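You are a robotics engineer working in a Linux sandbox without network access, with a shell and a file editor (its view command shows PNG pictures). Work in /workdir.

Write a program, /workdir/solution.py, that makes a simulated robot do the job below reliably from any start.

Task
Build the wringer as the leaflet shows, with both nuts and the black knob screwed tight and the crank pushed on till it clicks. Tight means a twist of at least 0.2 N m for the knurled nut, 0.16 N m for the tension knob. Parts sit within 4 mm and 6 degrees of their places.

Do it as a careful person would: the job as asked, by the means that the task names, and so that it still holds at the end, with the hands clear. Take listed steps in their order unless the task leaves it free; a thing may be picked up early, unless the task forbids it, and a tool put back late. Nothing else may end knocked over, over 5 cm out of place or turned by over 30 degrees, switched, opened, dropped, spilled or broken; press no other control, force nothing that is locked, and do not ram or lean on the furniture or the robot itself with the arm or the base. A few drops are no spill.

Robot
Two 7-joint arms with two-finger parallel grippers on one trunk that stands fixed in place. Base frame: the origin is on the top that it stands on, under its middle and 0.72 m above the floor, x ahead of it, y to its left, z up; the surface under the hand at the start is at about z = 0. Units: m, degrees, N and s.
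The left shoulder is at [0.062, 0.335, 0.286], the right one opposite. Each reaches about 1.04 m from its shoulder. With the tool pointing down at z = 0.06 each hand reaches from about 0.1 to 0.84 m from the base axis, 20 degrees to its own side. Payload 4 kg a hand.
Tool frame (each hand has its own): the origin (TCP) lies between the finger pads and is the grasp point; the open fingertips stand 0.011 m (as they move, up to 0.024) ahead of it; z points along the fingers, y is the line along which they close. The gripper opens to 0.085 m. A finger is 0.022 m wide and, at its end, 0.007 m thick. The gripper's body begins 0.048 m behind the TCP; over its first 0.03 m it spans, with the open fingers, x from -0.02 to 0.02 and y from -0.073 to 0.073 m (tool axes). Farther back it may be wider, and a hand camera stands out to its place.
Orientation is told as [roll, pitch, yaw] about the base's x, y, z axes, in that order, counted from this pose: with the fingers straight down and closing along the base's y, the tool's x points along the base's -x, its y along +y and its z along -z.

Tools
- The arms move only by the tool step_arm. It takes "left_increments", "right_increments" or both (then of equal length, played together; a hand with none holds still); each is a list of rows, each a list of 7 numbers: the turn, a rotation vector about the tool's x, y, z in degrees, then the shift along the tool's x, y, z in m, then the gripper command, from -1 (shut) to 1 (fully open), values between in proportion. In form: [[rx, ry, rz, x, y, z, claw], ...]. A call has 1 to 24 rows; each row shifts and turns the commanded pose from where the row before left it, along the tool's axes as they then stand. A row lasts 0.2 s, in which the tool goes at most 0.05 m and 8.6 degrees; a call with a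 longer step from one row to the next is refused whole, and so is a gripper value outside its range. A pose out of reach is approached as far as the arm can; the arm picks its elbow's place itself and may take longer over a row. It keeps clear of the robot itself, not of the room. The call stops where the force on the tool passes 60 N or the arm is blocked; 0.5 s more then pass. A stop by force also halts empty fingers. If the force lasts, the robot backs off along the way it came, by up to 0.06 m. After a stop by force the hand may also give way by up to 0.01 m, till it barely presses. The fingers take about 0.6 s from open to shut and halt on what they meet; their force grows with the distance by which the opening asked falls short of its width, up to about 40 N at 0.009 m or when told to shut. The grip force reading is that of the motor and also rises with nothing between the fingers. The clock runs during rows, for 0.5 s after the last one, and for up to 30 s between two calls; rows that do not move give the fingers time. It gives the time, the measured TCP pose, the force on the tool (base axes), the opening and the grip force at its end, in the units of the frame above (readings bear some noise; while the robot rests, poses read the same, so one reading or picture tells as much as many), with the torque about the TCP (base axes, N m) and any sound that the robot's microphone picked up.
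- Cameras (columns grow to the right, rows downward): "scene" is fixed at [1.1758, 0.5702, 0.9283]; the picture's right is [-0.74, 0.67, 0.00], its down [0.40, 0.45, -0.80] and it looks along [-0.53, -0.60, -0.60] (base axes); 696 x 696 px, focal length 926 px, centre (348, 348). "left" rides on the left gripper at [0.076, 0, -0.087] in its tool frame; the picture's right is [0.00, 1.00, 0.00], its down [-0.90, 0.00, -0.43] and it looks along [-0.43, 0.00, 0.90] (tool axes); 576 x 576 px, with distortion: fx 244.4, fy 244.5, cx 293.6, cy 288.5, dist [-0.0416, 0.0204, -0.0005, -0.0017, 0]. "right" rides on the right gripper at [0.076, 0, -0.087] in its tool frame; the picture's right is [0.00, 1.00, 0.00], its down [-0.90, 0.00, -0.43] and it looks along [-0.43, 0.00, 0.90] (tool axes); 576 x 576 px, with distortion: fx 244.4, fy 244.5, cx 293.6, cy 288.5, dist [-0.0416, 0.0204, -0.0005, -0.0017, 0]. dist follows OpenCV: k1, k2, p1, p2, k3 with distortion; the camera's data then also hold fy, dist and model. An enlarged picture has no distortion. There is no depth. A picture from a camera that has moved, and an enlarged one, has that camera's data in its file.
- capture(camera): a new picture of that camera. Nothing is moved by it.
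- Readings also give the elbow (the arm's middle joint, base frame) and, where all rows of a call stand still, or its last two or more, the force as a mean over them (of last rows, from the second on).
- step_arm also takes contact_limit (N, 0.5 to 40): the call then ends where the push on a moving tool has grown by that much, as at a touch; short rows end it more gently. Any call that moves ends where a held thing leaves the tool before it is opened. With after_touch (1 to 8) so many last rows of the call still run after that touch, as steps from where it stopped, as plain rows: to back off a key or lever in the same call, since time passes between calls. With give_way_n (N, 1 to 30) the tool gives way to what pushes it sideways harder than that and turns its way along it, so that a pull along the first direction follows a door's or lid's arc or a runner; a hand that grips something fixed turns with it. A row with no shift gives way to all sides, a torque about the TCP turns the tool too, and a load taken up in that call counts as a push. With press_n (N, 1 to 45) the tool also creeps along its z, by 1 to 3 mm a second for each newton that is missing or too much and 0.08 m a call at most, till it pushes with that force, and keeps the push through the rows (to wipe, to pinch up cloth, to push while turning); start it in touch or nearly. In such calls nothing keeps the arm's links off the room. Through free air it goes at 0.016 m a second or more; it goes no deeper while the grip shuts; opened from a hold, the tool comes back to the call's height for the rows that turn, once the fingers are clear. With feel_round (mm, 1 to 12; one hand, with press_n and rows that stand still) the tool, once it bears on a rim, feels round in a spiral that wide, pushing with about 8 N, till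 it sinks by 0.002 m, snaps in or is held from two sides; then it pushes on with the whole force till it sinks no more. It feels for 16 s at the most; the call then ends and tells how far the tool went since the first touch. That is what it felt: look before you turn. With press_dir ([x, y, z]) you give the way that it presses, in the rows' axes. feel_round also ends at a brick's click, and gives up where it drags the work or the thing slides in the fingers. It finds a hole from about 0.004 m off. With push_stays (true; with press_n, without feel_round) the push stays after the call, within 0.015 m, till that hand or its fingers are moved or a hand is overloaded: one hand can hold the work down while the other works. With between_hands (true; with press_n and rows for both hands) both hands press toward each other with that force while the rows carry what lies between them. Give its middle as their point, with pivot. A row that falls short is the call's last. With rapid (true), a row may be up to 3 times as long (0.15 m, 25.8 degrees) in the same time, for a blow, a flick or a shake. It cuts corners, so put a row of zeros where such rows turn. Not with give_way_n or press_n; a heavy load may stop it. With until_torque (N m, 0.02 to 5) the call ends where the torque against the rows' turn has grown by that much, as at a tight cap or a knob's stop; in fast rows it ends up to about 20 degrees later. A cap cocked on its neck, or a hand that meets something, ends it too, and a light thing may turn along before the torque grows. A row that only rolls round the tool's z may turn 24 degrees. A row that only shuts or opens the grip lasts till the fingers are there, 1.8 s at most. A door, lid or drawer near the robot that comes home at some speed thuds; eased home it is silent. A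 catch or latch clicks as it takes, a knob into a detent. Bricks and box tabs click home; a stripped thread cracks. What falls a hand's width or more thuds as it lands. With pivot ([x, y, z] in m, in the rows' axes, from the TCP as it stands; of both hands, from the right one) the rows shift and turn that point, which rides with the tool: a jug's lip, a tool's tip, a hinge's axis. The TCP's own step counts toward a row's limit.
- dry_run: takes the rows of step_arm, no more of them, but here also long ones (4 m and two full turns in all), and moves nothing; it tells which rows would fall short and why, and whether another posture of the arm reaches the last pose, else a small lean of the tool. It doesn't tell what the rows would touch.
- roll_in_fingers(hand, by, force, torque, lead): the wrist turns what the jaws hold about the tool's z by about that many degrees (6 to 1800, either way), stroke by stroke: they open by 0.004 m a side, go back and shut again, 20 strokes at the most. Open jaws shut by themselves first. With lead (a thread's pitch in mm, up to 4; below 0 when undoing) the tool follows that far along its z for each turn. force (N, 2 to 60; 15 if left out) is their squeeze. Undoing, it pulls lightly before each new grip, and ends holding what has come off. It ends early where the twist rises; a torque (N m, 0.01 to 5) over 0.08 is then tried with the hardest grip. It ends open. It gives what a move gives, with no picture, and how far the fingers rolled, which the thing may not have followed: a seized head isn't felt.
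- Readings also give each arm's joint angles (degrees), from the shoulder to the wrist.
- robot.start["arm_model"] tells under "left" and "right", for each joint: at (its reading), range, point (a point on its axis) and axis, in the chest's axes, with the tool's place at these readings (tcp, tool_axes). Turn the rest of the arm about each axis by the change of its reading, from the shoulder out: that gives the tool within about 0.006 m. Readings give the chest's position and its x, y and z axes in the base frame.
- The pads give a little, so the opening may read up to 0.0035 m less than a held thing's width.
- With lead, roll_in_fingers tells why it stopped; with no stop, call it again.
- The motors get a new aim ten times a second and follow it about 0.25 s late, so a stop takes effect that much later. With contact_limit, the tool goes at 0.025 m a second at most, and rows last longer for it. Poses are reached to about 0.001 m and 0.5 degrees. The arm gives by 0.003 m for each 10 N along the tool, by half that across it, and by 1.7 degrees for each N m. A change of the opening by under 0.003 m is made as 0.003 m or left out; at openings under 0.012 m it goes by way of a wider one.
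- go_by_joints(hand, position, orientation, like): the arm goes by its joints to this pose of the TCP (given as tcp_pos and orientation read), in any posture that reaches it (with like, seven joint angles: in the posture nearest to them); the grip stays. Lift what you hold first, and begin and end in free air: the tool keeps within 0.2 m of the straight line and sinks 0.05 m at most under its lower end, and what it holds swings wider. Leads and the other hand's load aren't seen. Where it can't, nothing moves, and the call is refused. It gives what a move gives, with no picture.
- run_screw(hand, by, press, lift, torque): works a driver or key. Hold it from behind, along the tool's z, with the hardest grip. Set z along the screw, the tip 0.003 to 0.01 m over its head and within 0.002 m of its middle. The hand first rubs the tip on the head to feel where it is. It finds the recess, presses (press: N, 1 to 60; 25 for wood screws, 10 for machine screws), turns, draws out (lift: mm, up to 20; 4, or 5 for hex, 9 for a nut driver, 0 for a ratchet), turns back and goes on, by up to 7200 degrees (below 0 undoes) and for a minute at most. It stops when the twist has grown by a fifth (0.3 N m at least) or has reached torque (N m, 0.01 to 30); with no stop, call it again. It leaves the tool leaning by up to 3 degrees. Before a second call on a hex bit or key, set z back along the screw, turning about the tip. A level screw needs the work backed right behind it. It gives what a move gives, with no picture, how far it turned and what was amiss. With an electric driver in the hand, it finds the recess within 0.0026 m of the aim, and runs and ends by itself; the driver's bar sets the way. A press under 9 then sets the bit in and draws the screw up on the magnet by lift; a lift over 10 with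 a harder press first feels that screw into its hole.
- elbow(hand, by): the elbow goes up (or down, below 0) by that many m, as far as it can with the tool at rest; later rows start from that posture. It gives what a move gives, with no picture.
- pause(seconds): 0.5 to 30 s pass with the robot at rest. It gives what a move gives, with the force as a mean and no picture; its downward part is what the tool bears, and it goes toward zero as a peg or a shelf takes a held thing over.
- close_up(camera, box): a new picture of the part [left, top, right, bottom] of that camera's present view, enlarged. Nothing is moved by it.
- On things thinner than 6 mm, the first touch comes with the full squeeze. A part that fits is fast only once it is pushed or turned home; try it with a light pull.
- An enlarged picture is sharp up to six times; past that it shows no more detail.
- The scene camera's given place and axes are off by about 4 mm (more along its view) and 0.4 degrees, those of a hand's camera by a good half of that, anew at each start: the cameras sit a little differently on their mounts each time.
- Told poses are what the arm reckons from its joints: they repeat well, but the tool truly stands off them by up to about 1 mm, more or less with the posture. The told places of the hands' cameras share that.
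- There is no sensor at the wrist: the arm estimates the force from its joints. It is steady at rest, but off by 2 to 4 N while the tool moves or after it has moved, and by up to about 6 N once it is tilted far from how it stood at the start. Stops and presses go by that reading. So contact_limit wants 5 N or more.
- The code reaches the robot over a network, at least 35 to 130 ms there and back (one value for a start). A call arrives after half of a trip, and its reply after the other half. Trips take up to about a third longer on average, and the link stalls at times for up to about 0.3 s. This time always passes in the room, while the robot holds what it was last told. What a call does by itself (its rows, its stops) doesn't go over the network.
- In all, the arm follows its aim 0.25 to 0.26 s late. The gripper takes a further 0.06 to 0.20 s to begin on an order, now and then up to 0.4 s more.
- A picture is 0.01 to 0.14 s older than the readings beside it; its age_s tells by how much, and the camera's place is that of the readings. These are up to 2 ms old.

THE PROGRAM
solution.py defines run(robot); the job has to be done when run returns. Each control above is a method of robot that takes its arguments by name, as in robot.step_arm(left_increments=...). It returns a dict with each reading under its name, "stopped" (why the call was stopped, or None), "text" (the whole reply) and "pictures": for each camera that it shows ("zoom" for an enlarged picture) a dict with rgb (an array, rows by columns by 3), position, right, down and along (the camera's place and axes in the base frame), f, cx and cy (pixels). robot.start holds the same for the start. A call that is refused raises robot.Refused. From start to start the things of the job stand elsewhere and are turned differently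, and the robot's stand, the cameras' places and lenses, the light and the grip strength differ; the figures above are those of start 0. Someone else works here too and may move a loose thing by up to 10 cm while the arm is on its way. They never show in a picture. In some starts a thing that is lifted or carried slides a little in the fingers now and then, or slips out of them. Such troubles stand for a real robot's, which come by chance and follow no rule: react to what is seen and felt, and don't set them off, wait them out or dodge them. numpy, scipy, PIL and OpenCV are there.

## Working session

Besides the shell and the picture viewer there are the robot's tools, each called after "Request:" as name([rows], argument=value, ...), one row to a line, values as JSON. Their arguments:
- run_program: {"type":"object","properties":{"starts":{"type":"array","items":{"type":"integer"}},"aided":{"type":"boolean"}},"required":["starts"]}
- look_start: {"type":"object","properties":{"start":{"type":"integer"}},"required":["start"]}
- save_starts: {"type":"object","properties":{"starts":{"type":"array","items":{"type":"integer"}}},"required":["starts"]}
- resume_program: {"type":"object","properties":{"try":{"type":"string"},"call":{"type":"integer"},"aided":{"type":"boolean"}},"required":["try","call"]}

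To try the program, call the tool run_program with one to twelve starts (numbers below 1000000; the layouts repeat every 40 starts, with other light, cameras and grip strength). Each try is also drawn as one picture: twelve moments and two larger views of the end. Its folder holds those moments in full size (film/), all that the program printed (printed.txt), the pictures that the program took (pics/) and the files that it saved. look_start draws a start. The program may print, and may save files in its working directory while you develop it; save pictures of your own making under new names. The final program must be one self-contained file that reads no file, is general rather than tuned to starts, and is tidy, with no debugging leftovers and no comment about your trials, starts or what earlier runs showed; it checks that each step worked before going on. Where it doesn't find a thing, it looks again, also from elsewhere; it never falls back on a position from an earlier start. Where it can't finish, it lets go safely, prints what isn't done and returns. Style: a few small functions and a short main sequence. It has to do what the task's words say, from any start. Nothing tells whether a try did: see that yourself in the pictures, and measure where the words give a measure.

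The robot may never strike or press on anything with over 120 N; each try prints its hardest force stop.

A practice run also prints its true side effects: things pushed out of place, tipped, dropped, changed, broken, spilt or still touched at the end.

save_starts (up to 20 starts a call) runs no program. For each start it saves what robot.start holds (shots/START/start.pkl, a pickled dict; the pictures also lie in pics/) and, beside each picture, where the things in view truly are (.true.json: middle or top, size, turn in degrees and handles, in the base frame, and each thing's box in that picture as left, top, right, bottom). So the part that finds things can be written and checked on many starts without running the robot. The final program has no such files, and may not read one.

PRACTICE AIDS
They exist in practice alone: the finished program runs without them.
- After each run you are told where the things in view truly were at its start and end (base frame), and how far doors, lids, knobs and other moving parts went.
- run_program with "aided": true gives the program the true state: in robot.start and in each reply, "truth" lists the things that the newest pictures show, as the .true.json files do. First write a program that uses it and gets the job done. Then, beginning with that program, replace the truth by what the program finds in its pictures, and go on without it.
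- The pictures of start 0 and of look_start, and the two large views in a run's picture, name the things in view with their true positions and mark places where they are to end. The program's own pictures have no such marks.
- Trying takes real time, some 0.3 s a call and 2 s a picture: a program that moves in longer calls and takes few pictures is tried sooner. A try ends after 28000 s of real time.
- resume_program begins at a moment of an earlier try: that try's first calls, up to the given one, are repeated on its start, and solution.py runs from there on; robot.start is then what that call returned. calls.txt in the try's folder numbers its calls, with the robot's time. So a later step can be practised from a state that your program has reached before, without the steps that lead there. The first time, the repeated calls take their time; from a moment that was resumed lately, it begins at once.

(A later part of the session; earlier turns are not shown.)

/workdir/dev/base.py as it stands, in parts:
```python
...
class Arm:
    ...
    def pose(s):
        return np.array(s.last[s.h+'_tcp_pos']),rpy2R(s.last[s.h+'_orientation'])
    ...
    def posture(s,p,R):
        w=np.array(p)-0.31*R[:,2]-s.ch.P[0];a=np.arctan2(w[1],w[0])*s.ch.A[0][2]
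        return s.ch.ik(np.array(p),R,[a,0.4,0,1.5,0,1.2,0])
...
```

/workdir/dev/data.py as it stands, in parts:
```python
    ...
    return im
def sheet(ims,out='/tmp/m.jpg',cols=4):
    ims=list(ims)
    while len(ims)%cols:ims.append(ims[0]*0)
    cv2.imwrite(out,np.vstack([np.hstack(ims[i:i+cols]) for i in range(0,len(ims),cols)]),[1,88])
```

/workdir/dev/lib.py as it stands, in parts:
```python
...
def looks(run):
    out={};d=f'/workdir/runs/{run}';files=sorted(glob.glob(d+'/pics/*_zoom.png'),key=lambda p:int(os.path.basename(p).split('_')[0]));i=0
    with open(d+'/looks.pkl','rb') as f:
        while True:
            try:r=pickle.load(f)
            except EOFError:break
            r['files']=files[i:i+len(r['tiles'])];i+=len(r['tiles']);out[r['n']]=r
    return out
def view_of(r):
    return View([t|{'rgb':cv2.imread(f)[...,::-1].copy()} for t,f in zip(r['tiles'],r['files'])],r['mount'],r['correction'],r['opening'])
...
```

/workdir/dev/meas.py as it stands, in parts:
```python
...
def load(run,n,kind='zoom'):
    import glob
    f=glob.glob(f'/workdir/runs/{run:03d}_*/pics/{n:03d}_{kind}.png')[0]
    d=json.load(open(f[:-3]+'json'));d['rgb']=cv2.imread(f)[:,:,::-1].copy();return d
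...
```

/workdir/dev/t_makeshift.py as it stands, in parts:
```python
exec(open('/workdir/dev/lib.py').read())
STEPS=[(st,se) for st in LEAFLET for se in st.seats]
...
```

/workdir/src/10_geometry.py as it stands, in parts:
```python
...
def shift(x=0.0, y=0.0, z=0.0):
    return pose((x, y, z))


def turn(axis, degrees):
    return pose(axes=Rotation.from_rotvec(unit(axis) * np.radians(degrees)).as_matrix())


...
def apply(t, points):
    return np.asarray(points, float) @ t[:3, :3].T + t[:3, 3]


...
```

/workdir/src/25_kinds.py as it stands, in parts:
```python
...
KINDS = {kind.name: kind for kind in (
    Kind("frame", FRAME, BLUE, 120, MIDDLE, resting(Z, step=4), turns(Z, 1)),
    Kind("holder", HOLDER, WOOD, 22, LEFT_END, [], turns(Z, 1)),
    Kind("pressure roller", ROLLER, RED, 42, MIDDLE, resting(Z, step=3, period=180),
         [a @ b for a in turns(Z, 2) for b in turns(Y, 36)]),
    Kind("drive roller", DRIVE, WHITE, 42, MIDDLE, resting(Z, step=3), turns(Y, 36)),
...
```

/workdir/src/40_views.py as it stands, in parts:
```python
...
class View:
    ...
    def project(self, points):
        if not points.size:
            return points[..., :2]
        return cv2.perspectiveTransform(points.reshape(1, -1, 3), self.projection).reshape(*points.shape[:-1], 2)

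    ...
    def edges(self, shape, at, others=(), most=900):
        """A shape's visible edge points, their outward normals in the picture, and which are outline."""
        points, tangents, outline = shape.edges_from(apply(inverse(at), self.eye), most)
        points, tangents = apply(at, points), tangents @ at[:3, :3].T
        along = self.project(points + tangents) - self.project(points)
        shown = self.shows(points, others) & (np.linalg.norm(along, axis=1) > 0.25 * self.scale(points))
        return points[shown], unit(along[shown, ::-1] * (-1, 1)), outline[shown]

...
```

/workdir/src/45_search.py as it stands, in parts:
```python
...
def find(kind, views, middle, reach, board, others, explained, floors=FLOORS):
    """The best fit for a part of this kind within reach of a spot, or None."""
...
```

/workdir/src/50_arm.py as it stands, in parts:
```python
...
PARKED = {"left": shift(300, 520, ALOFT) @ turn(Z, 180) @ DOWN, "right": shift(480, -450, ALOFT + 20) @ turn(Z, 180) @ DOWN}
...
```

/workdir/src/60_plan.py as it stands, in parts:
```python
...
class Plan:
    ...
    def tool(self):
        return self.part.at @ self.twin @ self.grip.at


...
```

```bash
cd /workdir && cat > dev/t_one.py <<'E'
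exec(open('/workdir/dev/lib.py').read())
ims=[]
for a in sys.argv[1:]:
    run,n=a.split(':');L=looks(run);n=int(n);r=L[n];v=view_of(r)
    im=np.ascontiguousarray(np.uint8(np.clip(v.rgb,0,1)**0.6*255))
    if r['load']:
        k=KINDS[r['load'][0]]
        pts,_,_=v.edges(k.shape,v.tool@r['load'][1],[])
        for p in v.project(pts):cv2.circle(im,(int(round(p[0])),int(round(p[1]))),1,(0,255,0),-1)
    ims.append(cv2.resize(im,(700,700),interpolation=cv2.INTER_AREA))
cv2.imwrite('/tmp/m.jpg',np.hstack(ims)[...,::-1])
E
OMP_NUM_THREADS=1 python3 dev/t_one.py 027_start35008:58; cat src/40_views.py
```

```text
# ---------------------------------------------------------------- pictures, and shapes fitted to their edges

TILE = 576
SWELL = 0.2  # how far blur may push a whole outline in or out
BOARD_SPOTS = np.array([(x, y, 9) for x in range(-65, 240, 12) for y in range(-420, 425, 12) if abs(y) > 155], float)


def camera_pose(picture):
    axes = Rotation.from_matrix(np.c_[picture["right"], picture["down"], picture["along"]]).as_matrix()
    return pose(1000 * np.array(picture["position"]), axes)


class View:
    """Enlarged pictures from one spot, joined into one, with the camera and the hand that took them."""

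    def __init__(self, tiles, mount, correction, opening):
        self.camera, self.tool = camera_pose(tiles[-1]) @ correction, camera_pose(tiles[-1]) @ inverse(mount)
        self.eye, self.f, self.blockers = self.camera[:3, 3], tiles[-1]["f"], [(fingers(opening), self.tool)]
        centres = np.array([(t["cx"] - 0.5, t["cy"] - 0.5) for t in tiles])
        scales = np.array([self.f / t["f"] for t in tiles])
        self.centre = centres[0] * scales[0]
        self.size = np.rint(self.centre - centres[-1] + TILE).astype(int)
        self.projection = np.c_[self.f * np.eye(3, 2), (*self.centre, 1)] @ inverse(self.camera)[:3]
        ramp = np.minimum(np.arange(1, TILE + 1), np.arange(TILE, 0, -1)).astype(np.float32)
        fade, total = np.outer(ramp, ramp)[..., None], 1e-3
        for tile, centre, scale in zip(tiles, centres, scales):
            placing = np.c_[scale * np.eye(2), self.centre - scale * centre]
            total = total + cv2.warpAffine(np.dstack([tile["rgb"] * fade / 255, fade]), placing, self.size.tolist())
        self.rgb = total[..., :3] / total[..., 3:]
        self.lab = cv2.GaussianBlur(cv2.cvtColor(self.rgb, cv2.COLOR_RGB2Lab) * np.float32((1, 1.5, 1.5)), (0, 0), 0.8)

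    def project(self, points):
        if not points.size:
            return points[..., :2]
        return cv2.perspectiveTransform(points.reshape(1, -1, 3), self.projection).reshape(*points.shape[:-1], 2)

    def sample(self, image, points):
        return cv2.remap(image, self.project(np.float32(points)), None, cv2.INTER_NEAREST)

    def scale(self, points):
        """Pixels to the millimetre at these points."""
        return self.f / np.maximum((points - self.eye) @ self.camera[:3, 2], 1)

    def shows(self, points, others=()):
        pixels = self.project(points)
        shown = ((pixels > 4) & (pixels < self.size - 5)).all(1) & (self.scale(points) < self.f / 10)
        for shape, at in [*self.blockers, *others]:
            shown[shown] = ~shape.hides(apply(inverse(at), points[shown]), apply(inverse(at), self.eye), 0.2)
        return shown

    def edges(self, shape, at, others=(), most=900):
        """A shape's visible edge points, their outward normals in the picture, and which are outline."""
        points, tangents, outline = shape.edges_from(apply(inverse(at), self.eye), most)
        points, tangents = apply(at, points), tangents @ at[:3, :3].T
        along = self.project(points + tangents) - self.project(points)
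        shown = self.shows(points, others) & (np.linalg.norm(along, axis=1) > 0.25 * self.scale(points))
        return points[shown], unit(along[shown, ::-1] * (-1, 1)), outline[shown]

    def nearest_edges(self, points, normals, reach):
        """How far along each normal the likeliest edge lies (mm), and how clear it is (0 to 1)."""
        scale = self.scale(points)[:, None]
        reach = np.maximum(reach * scale, 2)
        steps = np.arange(-int(reach.max()) - 2, int(reach.max()) + 3)
        line = self.project(points)[:, None] + steps[:, None] * normals[:, None]
        beside = normals[:, None, ::-1] * (2, -2)
        profile = sum(cv2.remap(self.lab, np.float32(line + k * beside), None, cv2.INTER_LINEAR, borderMode=cv2.BORDER_REPLICATE)
                      for k in (-1, 0, 1)) / 3
        slope = np.linalg.norm(profile[:, 2:] - profile[:, :-2], axis=2) / 2
        before, here, after = slope[:, :-2], slope[:, 1:-1], slope[:, 2:]
        offset = steps[2:-2] + 0.5 * (before - after) / np.minimum(before - 2 * here + after, -1e-6)
        clarity = np.clip((here - 0.7) / 3, 0, 1) * ((here > before) & (here >= after) & (np.abs(offset) < reach))
        best = (np.arange(len(points)), (clarity * np.minimum(here, 8) ** 0.3 * np.exp(-1.5 * (offset / reach) ** 2)).argmax(1))
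        return np.where(clarity[best] > 0, offset[best] / scale[:, 0], 0), clarity[best]

    def tint(self, colour, board, explained):
        """Where the picture has a colour, leaving out things that are known to have it."""
        logs = np.log(cv2.GaussianBlur(self.rgb, (0, 0), 1.2) + 0.02)
        white = np.log((0.8, 0.75, 0.67))
        if board is not None:
            spots = apply(board, BOARD_SPOTS)
            spots = spots[self.shows(spots)]
            white = np.median(self.sample(logs, spots[None])[0], axis=0) if len(spots) > 30 else white
        tones = cv2.transform(logs - np.float32(white), np.array([(1, -1, 0), (0, -1, 1), (1 / 3, 1 / 3, 1 / 3)]))
        mask = cv2.inRange(tones, *np.transpose(colour))
        for shape, at in explained:
            for piece in shape.pieces:
                outline = cv2.convexHull(np.int32(np.clip(self.project(apply(at, piece)), -9999, 9999)))
                cv2.polylines(cv2.fillConvexPoly(mask, outline, 0), [outline], True, 0, 5)
        return np.float32(mask) / 255

    def pulls(self, points, normals):
        """How far each edge moves along its normal for a shift of its point."""
        slant = ((self.project(points) - self.centre) * normals).sum(1) / self.f
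        return np.c_[normals, -slant] @ self.camera[:3, :3].T


def refine(shape, start, views, spread, reach, others=(), axes=np.eye(3)):
    """Move a shape till its edges lie on those in the views; spread tells how far it may shift along and turn about the axes."""
    pivot = pose(apply(start, shape.middle), axes)
    stiffness = np.diag(1 / np.square([*spread, SWELL]))
    step, at = np.zeros(6), start
    for window in np.geomspace(reach, min(reach, 0.7), 2 + int(2.5 * np.log2(1 + reach))):
        rows, offsets, weights = [], [], []
        for view in views:
            points, normals, outline = view.edges(shape, at, others)
            if len(points):
                offset, clarity = view.nearest_edges(points, normals, window)
                pull = view.pulls(points, normals) @ axes
                rows.append(np.c_[pull, np.radians(np.cross(apply(inverse(pivot), points) - step[:3], pull)), outline])
                offsets.append(offset)
                weights.append(clarity * min(1, 60 / len(points)) / (0.15 + 0.4 / view.scale(points)) ** 2)
        if not rows:
            break
        rows, offsets, weights, change = np.vstack(rows), np.hstack(offsets), np.hstack(weights), np.zeros(7)
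        for tolerance in (window, window / 2, window / 3):
            weighted = rows.T * weights / (1 + ((offsets - rows @ change) / tolerance) ** 2) ** 2
            change = np.linalg.solve(weighted @ rows + stiffness, weighted @ offsets - stiffness @ np.r_[step, 0])
        step = step + change[:6]
        at = pivot @ twist(step) @ inverse(pivot) @ start
    return at


def support(shape, at, views, others=()):
    """The share of a shape's visible edges that the views show where they should be, and how much edge that is."""
    found, total = 0.0, 1.0
    for view in views:
        points, normals, outline = view.edges(shape, at, others)
        if len(points):
            offset, clarity = view.nearest_edges(points, normals, 1.2)
            sector = np.int32(np.arctan2(*normals.T) * 4 / np.pi + 4.5) % 8
            weight = np.where(outline, 1, 0.5) / np.sqrt(np.bincount(sector)[sector] + 3)
            found += weight @ (np.sqrt(clarity) * np.exp(-0.5 * (offset / (0.3 + 0.6 / view.scale(points))) ** 2))
            total += weight.sum()
    return found / total, total


def camera_correction(view, opening):
    """How a hand's camera truly sits, told by where it sees the pads; None if it doesn't see them well."""
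    pads, view.blockers = PadEdges(opening), []
    for offset in sorted(itertools.product((-3.5, 0, 3.5), (-3.5, 0, 3.5), (-7, -3.5, 0, 3.5, 7)), key=np.linalg.norm):
        seen = refine(pads, view.tool @ shift(*offset), [view], (9, 9, 9, 0.1, 0.1, 0.1), 2.5, axes=view.tool[:3, :3])
        if support(pads, seen, [view])[0] > 0.75:
            return inverse(view.camera) @ view.tool @ inverse(seen) @ view.camera
    return None
```

View /tmp/m.jpg

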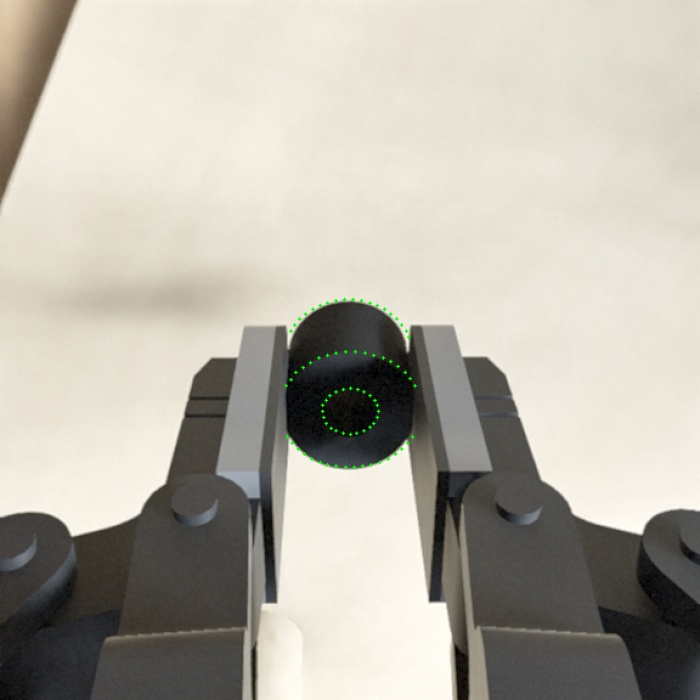

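```bash
cd /workdir && grep -h refused runs/020_start0/printed.txt runs/020_start25/printed.txt | sort | uniq -c; grep -B3 -m1 'refused' runs/020_start0/log.txt | cut -c1-250;  grep -B3 -m1 'refused' runs/020_start25/log.txt | cut -c1-250; grep -n 'go_by' runs/027_start33015/calls.txt | head -5 | cut -c1-300
```

```text
      2 Trying again: the robot refused (row 1 steps farther than a row can; nothing moved).
   [133] 188.2 step_ r {'right_increments': 3, 'contact_limit': 8} p[ 351.4 -314.   219.3] o[0.4, -0.8, 90.4] F[0.2, -0.3, -2.9] w41.6 j[  3   4   1 120  -1  56 -91]   
   [134] 193.8 step_ r {'right_increments': 24, 'contact_limit': 8} p[ 351.1 -312.1  154.4] o[-0.1, -0.5, 90.7] F[-0.4, 0.2, -2.1] w41.6 j[  3  11   1 127  -1  42 -91] STOP stopped in row 24 (right hand): the force on the tool changed by as much as w
   [135] 198.8 step_ r {'right_increments': 4, 'press_n': 12, 'feel_round': 3} p[ 350.2 -315.5  134.8] o[0.4, -9.6, 90.3] F[0.2, -1.0, -1.3] w41.6 j[ -8  15  -1 128 -15  39 -71] STOP stopped in row 4 (right hand): it sank and bears again, or is held 
  slide_in MISHAP: the robot refused (row 1 steps farther than a row can; nothing moved)
   [159] 271.2 step_ r {'right_increments': 3, 'contact_limit': 8} p[ 402.  -262.5  217.5] o[0.2, 7.9, 91.4] F[0.8, 0.4, -4.3] w41.6 j[  26   13   10  110    6   59 -108]   
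   [160] 276.5 step_ r {'right_increments': 24, 'contact_limit': 8} p[ 401.  -263.6  154.9] o[0.2, 8.7, 90.9] F[-1.3, 0.4, -3.9] w41.6 j[  26   19   11  116    7   48 -110] STOP stopped in row 23 (right hand): the force on the tool changed by as much
   [161] 282.8 step_ r {'right_increments': 4, 'press_n': 12, 'feel_round': 3} p[ 399.7 -265.   134.5] o[0.0, -0.9, 90.3] F[-0.8, -0.9, -2.2] w41.6 j[ 15  19   7 120  -5  41 -95] STOP stopped in row 4 (right hand): it sank and bears again, or is held
  slide_in MISHAP: the robot refused (row 1 steps farther than a row can; nothing moved)
3:3 7.8 s go_by_joints
4:4 16.9 s go_by_joints
579:579 1030.3 s go_by_joints
905:905 1822.8 s go_by_joints
```

```bash
cd /workdir && cat > dev/t_jumps.py <<'E'
import glob,re,numpy as np
for f in sorted(glob.glob('runs/02[0-9]_*/log.txt')):
    L=open(f).read().split('\n');step='';sh=''
    for l in L:
        if l.startswith('== STEP'):step=' '.join(l.split()[2:4])
        if l.startswith('   look') and 'sight' in l:sh='';n=l.split()[1]
        if 'shaken' in l and not sh:sh=l.strip()
        if 'held change' in l:
            a=[np.array(x.split(),float) for x in re.findall(r'\[([^\]]*)\]',l)]
            if np.linalg.norm(a[0])>6 or np.linalg.norm(a[1])>8 or (len(a)>4 and np.linalg.norm(a[4])>6):print(f.split('/')[1],n,step,sh,a[0],a[1],l[l.find('err'):])
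E
python3 dev/t_jumps.py; sed -n 1,60p src/45_search.py
```

```text
020_start0 #22 3 drive shaken 0.65->0.84/13 [16.6  0.7 -2.8] [0.  0.4 0. ] err[ -0.4 -15.9   2. ] tilt 0.2/89
020_start0 #23 3 drive shaken 0.79->0.79/13 [-0.   0.2 -0.9] [0. 0. 0.] err[ -0.8 -16.2   3.3] tilt 0.2/89
020_start0 #24 3 drive shaken 0.68->0.77/14 [ 8.  -0.9  8. ] [-0.  -0.5 -0.4] err[-0.7 22.1  0.2] tilt 0.3/90
020_start0 #25 3 drive shaken 0.77->0.77/14 [0. 0. 0.] [0. 0. 0.] err[-0.7 21.7 -0.9] tilt 0.3/90
020_start0 #96 15 crank shaken 0.39->0.70/28 [-0.8 -0.1 -0.1] [ -0.5 -13.8   0.1] err[ 0.2  1.4 -0.4] tilt 14.1/99
020_start1 #49 8 buffer shaken 0.93->0.93/17 [ 1.   0.  -3.1] [ -0.3 -10.3  -0.1] err[ 0.1  0.6 -0. ] tilt 10.3/10
020_start12 #10 0 drip shaken 0.37->0.76/20 [-0.3 -0.1  6.4] [-0.5  0.1  0. ] err[0.4 0.6 0. ] tilt 0.4/0
020_start19 #69 10 bridge shaken 0.81->0.81/25 [ 2.  -0.2  6. ] [ 0.2  4.1 -0.3] err[-0.1 -0.5 -0.1] tilt 4.6/4
020_start25 #22 3 drive shaken 0.69->0.74/18 [ 9.   0.5 -3.3] [-0.  0. -0.] err[-0.6 -8.8  3.1] tilt 0.1/90
020_start25 #23 3 drive shaken 0.63->0.80/13 [ 7.1  0.5 -2. ] [-0.   0.1  0. ] err[ -1.  -16.2   5.1] tilt 0.1/90
020_start25 #24 3 drive shaken 0.73->0.73/15 [ 0.9  0.1 -0.3] [-0.1 -5.7  1.5] err[ -1.3 -17.9   2.9] tilt 5.7/78
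020_start25 #25 3 drive shaken 0.74->0.74/15 [-0.2 -0.1  0.7] [ 0.  -0.2 -0.1] err[ -0.4 -16.8   4.5] tilt 0.6/84
020_start25 #26 3 drive shaken 0.72->0.72/16 [-0.8  0.2 -0.9] [-0.1 -1.9  0.3] err[ -1.3 -16.3   4.2] tilt 2.7/79
020_start25 #27 3 drive shaken 0.51->0.80/21 [-17.   -1.3   2.3] [ 0.1 -2.6 -1.4] err[ 0.3 -0.9  0.5] tilt 2.6/87
020_start25 #87 13 knob shaken 0.69->0.73/22 [-5.7 -0.1 -0. ] [  0.9 -19.2  -0.6] err[ 0.6 -1.8 -4.3] tilt 19.4/21
020_start29 #37 6 block shaken 0.38->0.86/33 [-0.3  0.  10.3] [-1.3 -6.1  0.4] err[-0.5 -0.5 -1.1] tilt 6.3/6
020_start30 #67 13 knob shaken 0.53->0.55/34 [-4.7 -0.1  3.7] [0.3 0.9 0.7] err[-1.5  1.2 -6.4] tilt 89.0/90
021_start10 #39 7 buffer shaken 0.83->0.83/22 [ 0.4 -0.  -3.4] [  0.2 -12.3  -0.1] err[-0.   0.3 -0.6] tilt 12.3/12
021_start13 #39 7 buffer shaken 0.83->0.83/21 [ 1.2 -0.  -3.4] [ -0.1 -10.7  -0. ] err[1.  0.3 0.1] tilt 10.9/11
021_start15 #10 0 drip shaken 0.34->0.91/20 [-0.1  0.1  6.7] [-0.  -0.7 -0.2] err[-0.4  0.6 -0.4] tilt 0.7/1
021_start16 #43 8 buffer shaken 0.87->0.87/22 [ 0.8 -0.1 -2.7] [  0.1 -12.    0. ] err[-0.8 -0.2 -0.6] tilt 12.1/12
021_start25 #12 0 drip shaken 0.71->0.71/19 [2.2 0.  0.2] [-0.2 -0.1  0.2] err[-0.4  8.7 -0. ] tilt 0.2/0
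021_start6 #59 12 nut shaken 0.67->0.86/17 [ 0.9 -0.1  1.3] [-0.3 10.9 -0.1] err[-0.7  0.3 -1.8] tilt 10.8/8
021_start8 #43 8 buffer shaken 0.93->0.93/17 [ 0.6 -0.  -2.4] [ -0.2 -10.   -0. ] err[ 0.1 -0.1  0.5] tilt 10.3/10
022_start27 #55 10 bridge shaken 0.73->0.73/20 [-0.6  0.2  6.9] [ 0.   4.7 -0.1] err[-0.4  0.1 -0.6] tilt 4.6/5
022_start27 #63 11 nut shaken 0.78->0.78/19 [ 0.6  0.  -1.9] [  0.3 -10.8   0.1] err[ 0.7 -0.6  0.1] tilt 10.8/12
022_start28 #51 10 bridge shaken 0.73->0.73/20 [-0.1 -0.1  6.5] [-0.2  4.4 -0.2] err[-0.6  0.9 -0. ] tilt 4.6/5
023_start22 #66 12 nut shaken 0.79->0.79/20 [-0.1  0.2 -0.9] [  1.3 -10.5   0.4] err[1.4 0.1 0.7] tilt 10.4/13
023_start36 #46 8 buffer shaken 0.80->0.80/15 [-2.8 -0.1  1.2] [  0.  -13.5  -0. ] err[-3.1  2.  -1.9] tilt 43.7/31
023_start36 #47 8 buffer shaken 0.76->0.76/16 [-2.7  0.   3.9] [-0.  -4.2  0. ] err[-3.7  1.5 -6.5] tilt 34.6/17
023_start5 #67 3 drive shaken 0.65->0.65/20 [-0.9  1.6 -2.1] [ 0.  -0.1 -0.4] err[-1.1  0.9  6.5] tilt 0.2/90
023_start5 #68 3 drive shaken 0.66->0.66/20 [-0.7  0.5 -1.9] [ 0.1  0.5 -0.1] err[-2.2  2.2  7.9] tilt 0.7/90
023_start5 #69 3 drive shaken 0.63->0.73/21 [ 1.9 -1.8  7.2] [-0.  -0.5 -0. ] err[-0.6 -0.5  0.7] tilt 1.8/88
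023_start9 #21 0 drip shaken 0.69->0.86/20 [1.1 0.3 5.9] [-0.1 -0.4 -0.3] err[0.2 0.5 0.4] tilt 12.8/13
027_start32024 #87 12 nut shaken 0.87->0.87/17 [-2.1  0.2  2.3] [-0.1 -9.5 -0.1] err[ 0.3  0.2 -1.4] tilt 9.7/5
027_start33015 #78 9 bar shaken 0.38->0.52/18 [-2.6 -3.4 15.3] [-0.1 -1.6  0.1] err[-29.  -56.   54.1] tilt 1.7/71
027_start33015 #79 9 bar shaken 0.49->0.58/18 [5.1 2.5 4.3] [ 0.2 -0.1 -0.5] err[-25.1 -51.   48.9] tilt 1.4/71
027_start33015 #80 9 bar shaken 0.29->0.47/19 [  8.6  -1.8 -22.3] [0.  8.6 1.3] err[-22.2 -44.7  73.5] tilt 9.1/72
027_start33015 #81 9 bar shaken 0.33->0.52/15 [ -2.9   0.3 -43.8] [  0.4 -18.5  -1.3] err[-21.4 -48.  125.9] tilt 13.8/72
027_start35008 #58 8 buffer shaken 0.55->0.61/17 [  9.1  -0.3 -12.4] [ -0.5 -27.2  -0.2] err[ 4.3 -7.7 11.8] tilt 152.9/1
027_start36016 #22 1 fork shaken 0.49->0.88/28 [-0.9  0.3 13.1] [-0.8 -0.2 -0.2] err[ 0.5 -0.4 -0.5] tilt 0.9/1

# ---------------------------------------------------------------- finding parts

LOOSELY = (7, 7, 7, 14, 14, 14)
FLOORS = (0, 9)  # the heights of the table and of the kit board


def lowest(shape, at):
    return apply(at, shape.corners)[:, 2].min()


def laid(kind, rest, floor):
    """Where a part's anchor lies from its origin, and how high the origin is, when it rests on a floor."""
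    return apply(rest, kind.shape.pieces[0].mean(0)), floor - lowest(kind.shape, rest)


def colour_patches(kind, views, tints, middle, reach, floor):
    """Groups of spots over the bench, the clearest first, where a part's colour stands out."""
    step = np.clip(kind.shape.radius / 22, 2.2, 6)
    line = np.arange(-reach, reach, step)
    anchor, height = laid(kind, kind.rests[0][0], floor)
    grid = np.stack(np.meshgrid(middle[0] + line, middle[1] + line, anchor[2] + height), -1)[:, :, 0]
    share = np.mean([view.sample(tint, grid) for view, tint in zip(views, tints)], axis=0)
    near, far = (cv2.GaussianBlur(share, (0, 0), kind.girth / step * k) for k in (0.2, 0.9))
    count, labels = cv2.connectedComponents(np.uint8(near - far > 0.1))
    patches = [p for p in (labels == i for i in range(1, count)) if p.sum() * step ** 2 > 0.2 * kind.girth * kind.shape.radius]
    patches.sort(key=lambda p: -(near - far)[p].max())
    return [grid[p][::1 + p.sum() // 500] for p in patches[:6]]


def outline_scores(kind, view, layers, at, moves):
    """How well a part's edges part its colour from the surroundings, for each of the shifts from a pose."""
    points, normals, outline = view.edges(kind.shape, at, most=100)
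    if len(points) < 8:
        return np.zeros(len(moves))
    across = np.clip(kind.shape.radius / 35, 1.4, 4) * normals @ view.camera[:3, :2].T
    shifts = np.tile(np.float32(moves), len(points))
    inner, outer = (view.sample(layers, (shifts + np.float32(points + s * across).ravel()).reshape(len(moves), -1, 3))
                    for s in (-1, 1))
    contrast = np.minimum(cv2.transform(cv2.absdiff(inner, outer), np.array([(1, 1, 1, 0)]) / 15), 1)
    return (contrast * (0.5 + inner[..., 3]) - 0.4 * outline * outer[..., 3]).mean(1) - 0.4


def rough_poses(kind, views, tints, spots, floors):
    """The likeliest poses over these spots, a few for each way that the part may rest."""
    sight = unit(np.mean([view.eye for view in views], axis=0) - spots.mean(0))
    poses, layers = [], [np.dstack([view.lab, tint]) for view, tint in zip(views, tints)]
    for group in kind.rests:
        ranked = []
        for rest, floor in itertools.product(group, floors):
            anchor, height = laid(kind, rest, floor)
            places = spots + sight * (anchor[2] + height - spots[0, 2]) / sight[2] - anchor
            at = pose(places.mean(0)) @ rest
            score = sum(outline_scores(kind, *seen, at, places - at[:3, 3]) for seen in zip(views, layers))
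            ranked.append((score.max(), pose(places[score.argmax()]) @ rest))
        poses += sorted(ranked, key=lambda r: -r[0])[:max(2, 6 // len(kind.rests))]
    best = max(score for score, _ in poses)
    return [at for score, at in poses if score > max(0.45 * best, 0.05)]
```

```bash
cd /workdir && awk '/== STEP 9/{f=1} /== STEP 10/{f=0} f' runs/027_start33015/log.txt | grep -v '^   look\|find (' | sed -E 's/ j\[[^]]*\]//' | cut -c1-230 | awk 'NR<=75'
```

```text
== STEP 9 bar call 410 wall 950 cpu 166
  choose (19.4s) bar cost 19.9 seats False w 25.7 open 42.7 lean 0/0 part [ 484.1 -545.9   16.1] [ 0.   0.  89.8] goal [194.4 184.2   9.5] [-0.  -0.  90.1]
   [411] 747.4 step_ r [24] p[ 476.3 -572.6  206.7] o[-0.1, 0.1, 179.6] F[-1.1, 0.3, 1.2] w58.3   
   [412] 748.9 step_ r [5] p[ 484.1 -605.4  145.6] o[0.0, 0.2, 179.7] F[-1.7, 0.4, 0.7] w58.3   
   [417] 752.6 step_ r [13] p[ 483.5 -545.8  110.9] o[0.0, -0.2, 179.7] F[0.6, -0.1, -0.7] w58.3   
    shaken 0.83->0.83/50
  inspect (1.0s) [ 483.9 -545.3   16. ] [  0.   -0.  -90.1] err[-1.1 -0.3 -1. ] tilt 0.0/0
  choose (20.6s) bar cost 19.9 seats False w 25.7 open 42.7 lean 0/0 part [ 483.9 -545.3   16. ] [  0.   -0.  -90.1] goal [194.4 184.2   9.5] [  0.    0.  -89.9]
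  MAKESHIFT take w26 c4.3 forced
   [422] 775.4 step_ r [1] p[ 484.  -544.9  111.1] o[0.0, -0.2, -179.8] F[-0.2, -0.7, 0.8] w42.4   
   [423] 778.4 step_ r {'right_increments': 6, 'contact_limit': 8} p[ 483.6 -545.9   52.5] o[0.1, 0.3, 179.7] F[-1.4, -0.7, 1.0] w42.4   
   [424] 779.8 step_ r {'right_increments': 4, 'contact_limit': 8} p[ 484.  -545.6   41.7] o[0.1, 0.2, 179.9] F[-0.9, -0.2, 1.7] w42.4   
   [425] 781.5 step_ r [1] p[ 484.  -545.4   41.7] o[-0.3, 0.0, 179.8] F[-0.8, -1.1, 1.3] w26.0   
   [426] 782.6 step_ r [3] p[ 484.3 -545.6   66.7] o[-0.3, -0.1, 179.8] F[-0.6, -0.9, -4.5] w26.0   
  take (0.0s) held-vs-plan [-0.1 -0.1  0.6] [-0.3 -0.  -0.1]
   [427] 787.8 step_ r [23] p[ 592.1 -146.6   54.5] o[0.0, 0.0, -179.8] F[0.0, 0.6, -4.3] w26.0   
    shaken 0.91->0.91/16
  track_frame (0.1s) 0.50/4 [ 398.8 -330.5    0.2] [ 0.  -0.  -0.1]
  sight (0.4s) held change (tool axes) [-0.2  0.1  0.1] [-0.1  0.3  0.1] seated [ 593.8 -146.5   35.5] [-179.6    0.3    0.1] err[-1.2 -0.7 -1.3] tilt 0.5/0
   [432] 789.5 step_ r {'right_increments': 2, 'contact_limit': 8} p[ 594.3 -146.6   41.4] o[-0.4, -0.4, -179.7] F[-0.7, 0.3, -1.8] w26.0   
   [433] 790.6 step_ r {'right_increments': 3, 'contact_limit': 8} p[ 593.6 -146.4   34. ] o[-0.4, -0.3, 179.7] F[0.3, 1.2, -2.2] w26.0   
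  slide_in (0.0s) SHORT -1.5 off [-0.2  0.1 -1.5]
   [434] 792.1 step_ r [1] p[ 593.2 -146.3   34. ] o[-0.4, -0.4, 179.7] F[-1.3, 0.2, 0.4] w33.6   
   [435] 794.3 step_ r {'right_increments': 5, 'contact_limit': 15} p[ 593.5 -146.3   74.3] o[-0.4, -0.3, 179.7] F[0.1, -1.4, -1.1] w33.6   
   [436] 795.0 step_ r [1] p[ 593.6 -146.3   99.6] o[-0.4, -0.3, 179.7] F[0.2, 0.9, 0.4] w33.6   
  deliver (0.5s) 
  choose (1.2s) bar cost 4.8 seats True w 26 open 43 lean 0/0 part [ 593.2 -146.4    8.2] [  0.    0.  -90.3] goal [  0.   0. 179.] [0. 0. 0.]
   [437] 798.6 step_ r [7] p[ 613.3 -207.   138. ] o[-0.2, 0.2, 179.8] F[-0.8, 0.7, -0.8] w58.3   
   [442] 801.2 step_ r [7] p[ 612.8 -146.4  103.7] o[0.0, -0.1, 179.7] F[-1.5, -1.0, 0.3] w58.3   
    shaken 0.81->0.81/50
  inspect (1.1s) [ 593.2 -146.1    7.1] [ 0.  -0.  89.7] err[-0.8 -0.1 -1.9] tilt 0.0/0
  choose (1.0s) bar cost 4.4 seats True w 26 open 43 lean 0/0 part [ 593.2 -146.1    7.1] [ 0.  -0.  89.7] goal [  0.   0. 179.] [0. 0. 0.]
   [447] 805.3 step_ r [7] p[ 673.  -147.1   99. ] o[0.0, -0.1, 179.7] F[0.0, 0.1, 0.4] w43.7   
   [448] 808.2 step_ r {'right_increments': 6, 'contact_limit': 8} p[ 673.3 -146.6   40.1] o[0.0, -0.1, 179.7] F[-0.6, 0.8, 2.6] w43.7   
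   [449] 809.5 step_ r {'right_increments': 4, 'contact_limit': 8} p[ 673.4 -146.5   29.9] o[0.0, -0.1, 179.7] F[0.8, 0.9, 0.9] w43.7   
   [450] 810.5 step_ r [1] p[ 673.  -146.3   29.7] o[0.4, 0.2, 179.7] F[0.5, 0.2, 1.3] w26.0   
   [451] 812.6 step_ r [3] p[ 672.8 -146.8   54.5] o[0.2, 0.3, 179.7] F[0.8, 1.1, -3.9] w26.0   
  take (0.0s) held-vs-plan [0.2 0.2 0.6] [ 0.4 -0.2  0. ]
   [452] 817.8 step_ r [22] p[ 407.4 -249.2  253. ] o[4.6, 0.2, -89.0] F[15.4, 0.7, 6.7] w31.6   
   [453] 819.6 step_ r [6] p[ 400.6 -250.7  247.2] o[1.1, 0.3, -89.9] F[19.0, 0.8, 8.2] w37.2   
    shaken 0.38->0.52/18
  track_frame (0.1s) 0.60/37 [ 399.5 -330.6    0.2] [-0.  -0.  -0.2]
  sight (0.7s) held change (tool axes) [-2.6 -3.4 15.3] [-0.1 -1.6  0.1] seated [ 402.7 -249.2  219.4] [179.7  -1.8  89.9] err[-29.  -56.   54.1] tilt 1.7/71
   [458] 821.6 step_ r {'right_increments': 2, 'contact_limit': 8} p[ 401.9 -251.5  255.5] o[-0.8, 1.3, -90.4] F[16.5, -1.0, -2.5] w37.6   
    shaken 0.49->0.58/18
  track_frame (0.1s) 0.62/36 [ 399.1 -330.6    0.1] [-0.  -0.  -0.2]
  sight (0.6s) held change (tool axes) [5.1 2.5 4.3] [ 0.2 -0.1 -0.5] seated [ 400.4 -254.4  223.5] [179.5  -1.9  89.5] err[-25.1 -51.   48.9] tilt 1.4/71
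   [463] 823.3 step_ r {'right_increments': 1, 'contact_limit': 8} p[ 400.5 -253.3  251.8] o[1.0, 2.2, -90.3] F[18.9, 1.5, 4.2] w37.2   
   [464] 824.5 step_ r {'right_increments': 11, 'contact_limit': 8} p[ 407.4 -253.1  254.1] o[3.2, 2.0, -89.7] F[9.3, -0.4, -3.0] w32.9 STOP stopped in row 3 (right hand): the force on the tool changed by as much as was asked; the
  slide_in (0.0s) SHORT 30.6 off [ 7.   1.3 30.6]
   [465] 825.5 step_ r [2] p[ 403.9 -253.5  267.9] o[2.2, 2.2, -90.0] F[14.8, 2.4, -2.1] w34.0   
    shaken 0.29->0.47/19
  track_frame (0.1s) 0.61/28 [ 398.8 -330.7    0.2] [-0.   0.  -0.2]
  sight (0.8s) held change (tool axes) [  8.6  -1.8 -22.3] [0.  8.6 1.3] seated [ 400.5 -260.4  190.6] [179.6   6.7  90.7] err[-22.2 -44.7  73.5] tilt 9.1/72
   [470] 828.1 step_ r {'right_increments': 4, 'contact_limit': 8} p[ 408.9 -254.1  257.9] o[3.9, -1.7, -88.4] F[9.4, -0.2, -0.9] w30.7 STOP stopped in row 3 (right hand): the force on the tool changed by as much as was asked; the
    shaken 0.33->0.52/15
  track_frame (0.1s) 0.66/31 [ 398.5 -330.7   -0. ] [-0.   0.  -0.2]
  sight (0.9s) held change (tool axes) [ -2.9   0.3 -43.8] [  0.4 -18.5  -1.3] seated [ 401.9 -254.8  170.1] [179.2 -11.8  89.5] err[-21.4 -48.  125.9] tilt 13.8/72
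   [475] 830.6 step_ r {'right_increments': 8, 'contact_limit': 8} p[ 414.  -254.5  254.8] o[6.1, 0.1, -88.3] F[8.6, -0.6, -2.8] w27.1 STOP stopped in row 3 (right hand): the force on the tool changed by as much as was asked; the 
  slide_in (0.0s) SHORT 84.7 off [12.1  0.3 84.7]
   [476] 832.4 step_ r [5] p[ 396.2 -254.3  210.1] o[-0.5, 11.5, -91.4] F[-0.1, 0.5, 0.7] w0.0 STOP stopped in row 5 (right hand): the held thing left the tool; the commanded pose is now the  
  deliver MISHAP: the bar slipped out
   [481] 838.4 step_ r [21] p[ 331.9 -273.4  342.5] o[20.0, 4.4, -177.2] F[-0.8, 0.2, 1.0] w0.0   
   [486] 841.7 step_ r [11] p[ 330.6 -388.4  342.6] o[-19.9, 4.7, 177.3] F[-0.1, 1.1, 1.2] w0.0   
  track_frame (0.3s) 0.59/83 [ 398.6 -331.    -0.3] [-0.   0.  -0.1]
    shaken 0.22->0.62/16
  seen_near (8.7s) bar 0.62/16 OFF 59.4 vs seat [  6.1  -0.7 -40.4] [-7.8  1.3 -0.6] err[-67.2 -33.2  44.2] tilt 8.0/39
  is_seated MISHAP: the bar is not in its seat
  choose MISHAP: there is no way to grip the bar
   [491] 874.7 step_ r [7] p[ 337.1 -385.2  316.8] o[-9.9, 5.1, 178.4] F[0.1, -1.1, 0.8] w85.2   
   [496] 877.6 step_ r [8] p[ 337.2 -277.7  317.2] o[9.7, 5.0, -178.7] F[-0.4, -2.4, 0.3] w85.2   
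   [501] 886.0 step_ r [13] p[ 449.8 -619.7  325.7] o[7.7, -1.0, -179.2] F[-0.8, -0.7, 0.7] w85.2   
   [506] 888.7 step_ r [8] p[ 381.8 -702.8  310.8] o[-7.8, 11.0, 178.6] F[-0.2, 0.2, -0.7] w85.2   
   [511] 895.0 step_ r [13] p[ 421.3 -386.1  317.3] o[-9.7, 4.9, 178.5] F[0.4, -0.8, 1.2] w85.2   
   [516] 897.7 step_ r [8] p[ 421.5 -278.1  317.5] o[9.8, 5.2, -178.5] F[-0.3, -1.0, 1.0] w85.2   
```

```bash
cd /workdir && OMP_NUM_THREADS=1 python3 dev/t_one.py 027_start33015:77 027_start33015:78; sed -n 60,151p src/45_search.py
```

```text
@dataclass
class Fit:
    at: np.ndarray
    share: float
    amount: float

    @property
    def merit(self):
        return (self.share - 0.35) * np.sqrt(self.amount)

    @property
    def evidence(self):
        return self.share * self.amount


def fit(shape, start, views, others, spread=LOOSELY, axes=np.eye(3)):
    at = refine(shape, start, views, spread, min(np.clip(shape.radius / 18, 3, 7), 1.5 * max(spread[:3])), others, axes)
    return Fit(at, *support(shape, at, views, others))


def best(fits):
    return max(fits, key=lambda f: f.merit, default=None)


def shaken(shape, found, views, others, spread=LOOSELY, axes=None):
    """A doubtful fit tried anew from poses round it, for as long as that helps."""
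    while found.share < 0.7:
        pivot = pose(apply(found.at, shape.middle), found.at[:3, :3] if axes is None else axes)
        squares = np.square(apply(inverse(pivot) @ found.at, shape.corners)).max(0)
        strides = np.minimum(spread, np.r_[9, 9, 9, 1200 / np.sqrt(squares.sum() - squares)])
        starts = [pivot @ twist(s * step) @ inverse(pivot) @ found.at
                  for step in np.diag(strides) for s in SIDES if step.sum() > 1.6]
        other = best(fit(shape, start, views, others, spread, pivot[:3, :3]) for start in starts)
        if other.merit < found.merit + 0.1:
            break
        found = other
    return found


def turned_round(shape, found, views, others):
    """The best of a fit and those with the part turned end for end or, if it is small, upside down."""
    turnings = [(0 * X, Z), (shape.middle, Z)]
    if shape.radius < 50:
        turnings += itertools.product((shape.middle, shape.pieces[0].mean(0)), (X, Y))
    starts = [found.at @ pose(centre) @ turn(axis, 180) @ pose(-centre) for centre, axis in turnings]
    fits = [found] + [fit(shape, start, views, others) for start in starts]
    return max(fits, key=lambda f: f.merit - 0.1 * min(5, *np.abs(lowest(shape, f.at) - np.array(FLOORS))))


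def settled(kind, found, views, others):
    """The fit with the part lying square on one of its sides, if the views bear that out as well."""
    at = kind.squarest(found.at)
    upward = np.abs(at[2, :3]).argmax()
    pivot = pose(apply(at, kind.shape.middle))
    square = pivot @ swing(at[:3, upward] * np.sign(at[2, upward]), Z) @ inverse(pivot) @ at
    square = fit(kind.shape, square, views, others, (7, 7, 7, 0.02, 0.02, 14))
    return square if square.share > found.share - 0.03 and square.merit > 0.85 * found.merit else found


def polished(kind, found, views, others):
    return settled(kind, turned_round(kind.shape, shaken(kind.shape, found, views, others), views, others), views, others)


def coloured_share(shape, at, views, tints, others):
    """How much of the inside of a shape's outline has the right colour."""
    samples = []
    for view, tint in zip(views, tints):
        points, normals, outline = view.edges(shape, at, others, 200)
        if outline.any():
            inside = points - np.clip(shape.radius / 25, 1.5, 4) * normals @ view.camera[:3, :2].T
            samples += [view.sample(tint, inside[None, outline]).mean()]
    return np.mean(samples or [0])


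def find(kind, views, middle, reach, board, others, explained, floors=FLOORS):
    """The best fit for a part of this kind within reach of a spot, or None."""
    tints, fits = [view.tint(kind.colour, board, explained) for view in views], []

    def plausible(found):
        height = lowest(kind.shape, found.at) - floors[0]
        return -8 < height < 34 and coloured_share(kind.shape, found.at, views, tints, others) > 0.15

    levels = (floors[0] + 11,) if kind.shape.radius > 90 else floors
    for spots in colour_patches(kind, views, tints, middle, reach, levels[:2][-1]):
        fits += filter(plausible, [fit(kind.shape, at, views, others) for at in rough_poses(kind, views, tints, spots, levels)])
        if fits and best(fits).share > 0.7:
            break
    if not fits:
        return None
    found = polished(kind, best(fits), views, others)
    return found if plausible(found) and found.merit > 0.9 else None
```

View /tmp/m.jpg

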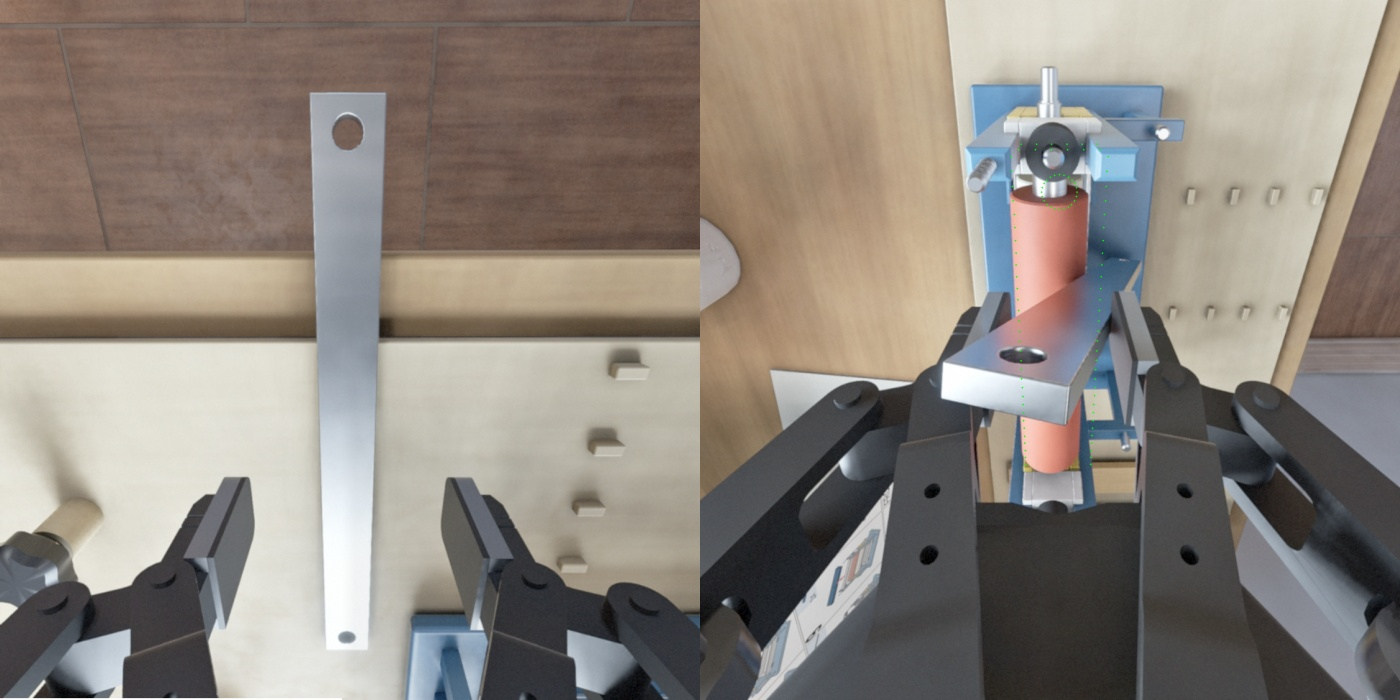

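```bash
cd /workdir && cat > dev/t_swing.py <<'E'
exec(open('/workdir/dev/lib.py').read())
s=pickle.load(open(sorted(glob.glob('shots/*/start.pkl'))[0],'rb'));m=s['arm_model']['right']
if len(sys.argv)>1:print(m)
J=m['joints']
def fk(q):
    t=np.eye(4)
    for j,a in zip(J,q):
        p=1000*np.array(j['point']);t=t@pose(p)@turn(np.array(j['axis']),a-j['at'])@pose(-p)
    return apply(t,1000*np.array(m['tcp']))+(0,0,285.7)
print([j['range'] for j in J])
cases=[[138,-19,145,70,10,94,10],[119,-40,86,71,42,107,-20],[-164,-24,-122,68,-21,98,37],[-156,-42,-80,68,-46,112,58],[29,30,82,71,-30,102,45]]
for d in ((0,0,0),(80,0,60),(100,0,0),(0,0,100),(0,100,0),(0,-100,0),(100,0,100),(-80,0,0)):
  g=shift(*d)@PARKED['right'];q1=posture(g,-1);print(d,q1)
  if q1 is None:continue
  for q0 in cases:
    P=np.array([fk(q) for q in np.linspace(q0,q1,41)]);a,b=P[0],P[-1]
    t=np.clip((P-a)@(b-a)/max(1,(b-a)@(b-a)),0,1);dev=P-a-t[:,None]*(b-a);i=np.linalg.norm(dev,axis=1).argmax()
    print('    ',q0,'dev',round(np.linalg.norm(dev[i])),dev[i],'sink',round(min(a[2],b[2])-P[:,2].min()))
E
OMP_NUM_THREADS=1 python3 dev/t_swing.py
```

```text
Traceback (most recent call last):
  File "/workdir/dev/t_swing.py", line 4, in <module>
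    J=m['joints']
      ~^^^^^^^^^^
KeyError: 'joints'
```

```bash
cd /workdir && OMP_NUM_THREADS=1 python3 dev/t_swing.py 1 2>&1 | head -1 | cut -c1-1200
```

```text
{'at': [117.01, -30.35, 71.4, 99.49, 28.65, 90.9, 132.18], 'range': [[-175.0, 175.0], [-126.0, 126.0], [-175.0, 175.0], [2.0, 145.0], [-175.0, 175.0], [-117.0, 117.0], [-175.0, 175.0]], 'point': [[0.06, -0.33, -0.1283], [0.0648, -0.3276, 0.0], [0.1187, -0.4194, 0.1816], [0.1628, -0.5104, 0.3662], [0.2987, -0.3523, 0.3727], [0.3697, -0.2737, 0.3745], [0.3697, -0.2735, 0.207]], 'axis': [[0.0, 0.0, 1.0], [-0.8909, -0.4542, 0.0], [-0.2295, 0.4502, -0.8629], [-0.6556, 0.5838, 0.4789], [-0.6717, -0.7406, -0.0167], [-0.7407, 0.6718, -0.0005], [-0.001, -0.0004, 1.0]], 'slides': [False, False, False, False, False, False, False], 'tcp': [0.3699, -0.2735, 0.065], 'tool_axes': [[-1.0, 0.0004, -0.001], [0.0004, 1.0, 0.0004], [0.001, 0.0004, -1.0]]}
```

```bash
cd /workdir && sed -i "s/^J=m\['joints'\]/J=[{k:m[k][i] for k in('at','range','point','axis')} for i in range(7)]/" dev/t_swing.py && OMP_NUM_THREADS=1 python3 dev/t_swing.py
```

```text
[[-175.0, 175.0], [-126.0, 126.0], [-175.0, 175.0], [2.0, 145.0], [-175.0, 175.0], [-117.0, 117.0], [-175.0, 175.0]]
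(0, 0, 0) [-15.9  17.    0.   69.1  -0.   93.9  15.9]
     [138, -19, 145, 70, 10, 94, 10] dev 131 [-41.4  17.3 123.1] sink 0
     [119, -40, 86, 71, 42, 107, -20] dev 187 [-95.   21.5 159.8] sink 0
     [-164, -24, -122, 68, -21, 98, 37] dev 154 [-72.5  14.  134.6] sink 0
     [-156, -42, -80, 68, -46, 112, 58] dev 204 [-111.7   37.8  166.9] sink 0
     [29, 30, 82, 71, -30, 102, 45] dev 33 [ -6.9 -10.9 -29.9] sink 30
(80, 0, 60) None
(100, 0, 0) [-13.   32.6   0.   44.6  -0.  102.8  13. ]
     [138, -19, 145, 70, 10, 94, 10] dev 193 [-17.3  57.1 183.1] sink 0
     [119, -40, 86, 71, 42, 107, -20] dev 228 [-68.5  59.7 209.5] sink 0
     [-164, -24, -122, 68, -21, 98, 37] dev 203 [-66.1 -10.  191.4] sink 0
     [-156, -42, -80, 68, -46, 112, 58] dev 241 [-106.8   19.3  215.2] sink 0
     [29, 30, 82, 71, -30, 102, 45] dev 29 [ -0.7   0.8 -28.7] sink 28
(0, 0, 100) None
(0, 100, 0) [-2.7 14.7  0.  72.3 -0.  93.   2.7]
     [138, -19, 145, 70, 10, 94, 10] dev 121 [-37.7  -1.6 115.1] sink 0
     [119, -40, 86, 71, 42, 107, -20] dev 178 [-89.6  -1.2 153.7] sink 0
     [-164, -24, -122, 68, -21, 98, 37] dev 143 [-65.2   0.4 127.4] sink 0
     [-156, -42, -80, 68, -46, 112, 58] dev 193 [-106.3    3.   161.5] sink 0
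     [29, 30, 82, 71, -30, 102, 45] dev 31 [ -0.7  -0.7 -31.2] sink 30
(0, -100, 0) [-27.6  22.6   0.   61.   -0.   96.4  27.6]
     [138, -19, 145, 70, 10, 94, 10] dev 151 [-45.4   1.6 144.1] sink 0
     [119, -40, 86, 71, 42, 107, -20] dev 202 [-96.3   0.9 177.6] sink 0
     [-164, -24, -122, 68, -21, 98, 37] dev 175 [-81.4  -0.9 154.5] sink 0
     [-156, -42, -80, 68, -46, 112, 58] dev 220 [-121.6   -4.3  183.3] sink 0
     [29, 30, 82, 71, -30, 102, 45] dev 31 [ -3.3   0.6 -30.8] sink 30
(100, 0, 100) None
(-80, 0, 0) [-19.4   6.3   0.   82.7  -0.   91.   19.4]
     [138, -19, 145, 70, 10, 94, 10] dev 88 [ 0.7 -5.  87.8] sink 0
     [119, -40, 86, 71, 42, 107, -20] dev 137 [-40.4  -0.8 130.4] sink 0
     [-164, -24, -122, 68, -21, 98, 37] dev 106 [ -2.6  32.9 101.1] sink 0
     [-156, -42, -80, 68, -46, 112, 58] dev 154 [-42.3  51.  138.7] sink 0
     [29, 30, 82, 71, -30, 102, 45] dev 32 [  0.6 -14.9 -28.9] sink 28
```

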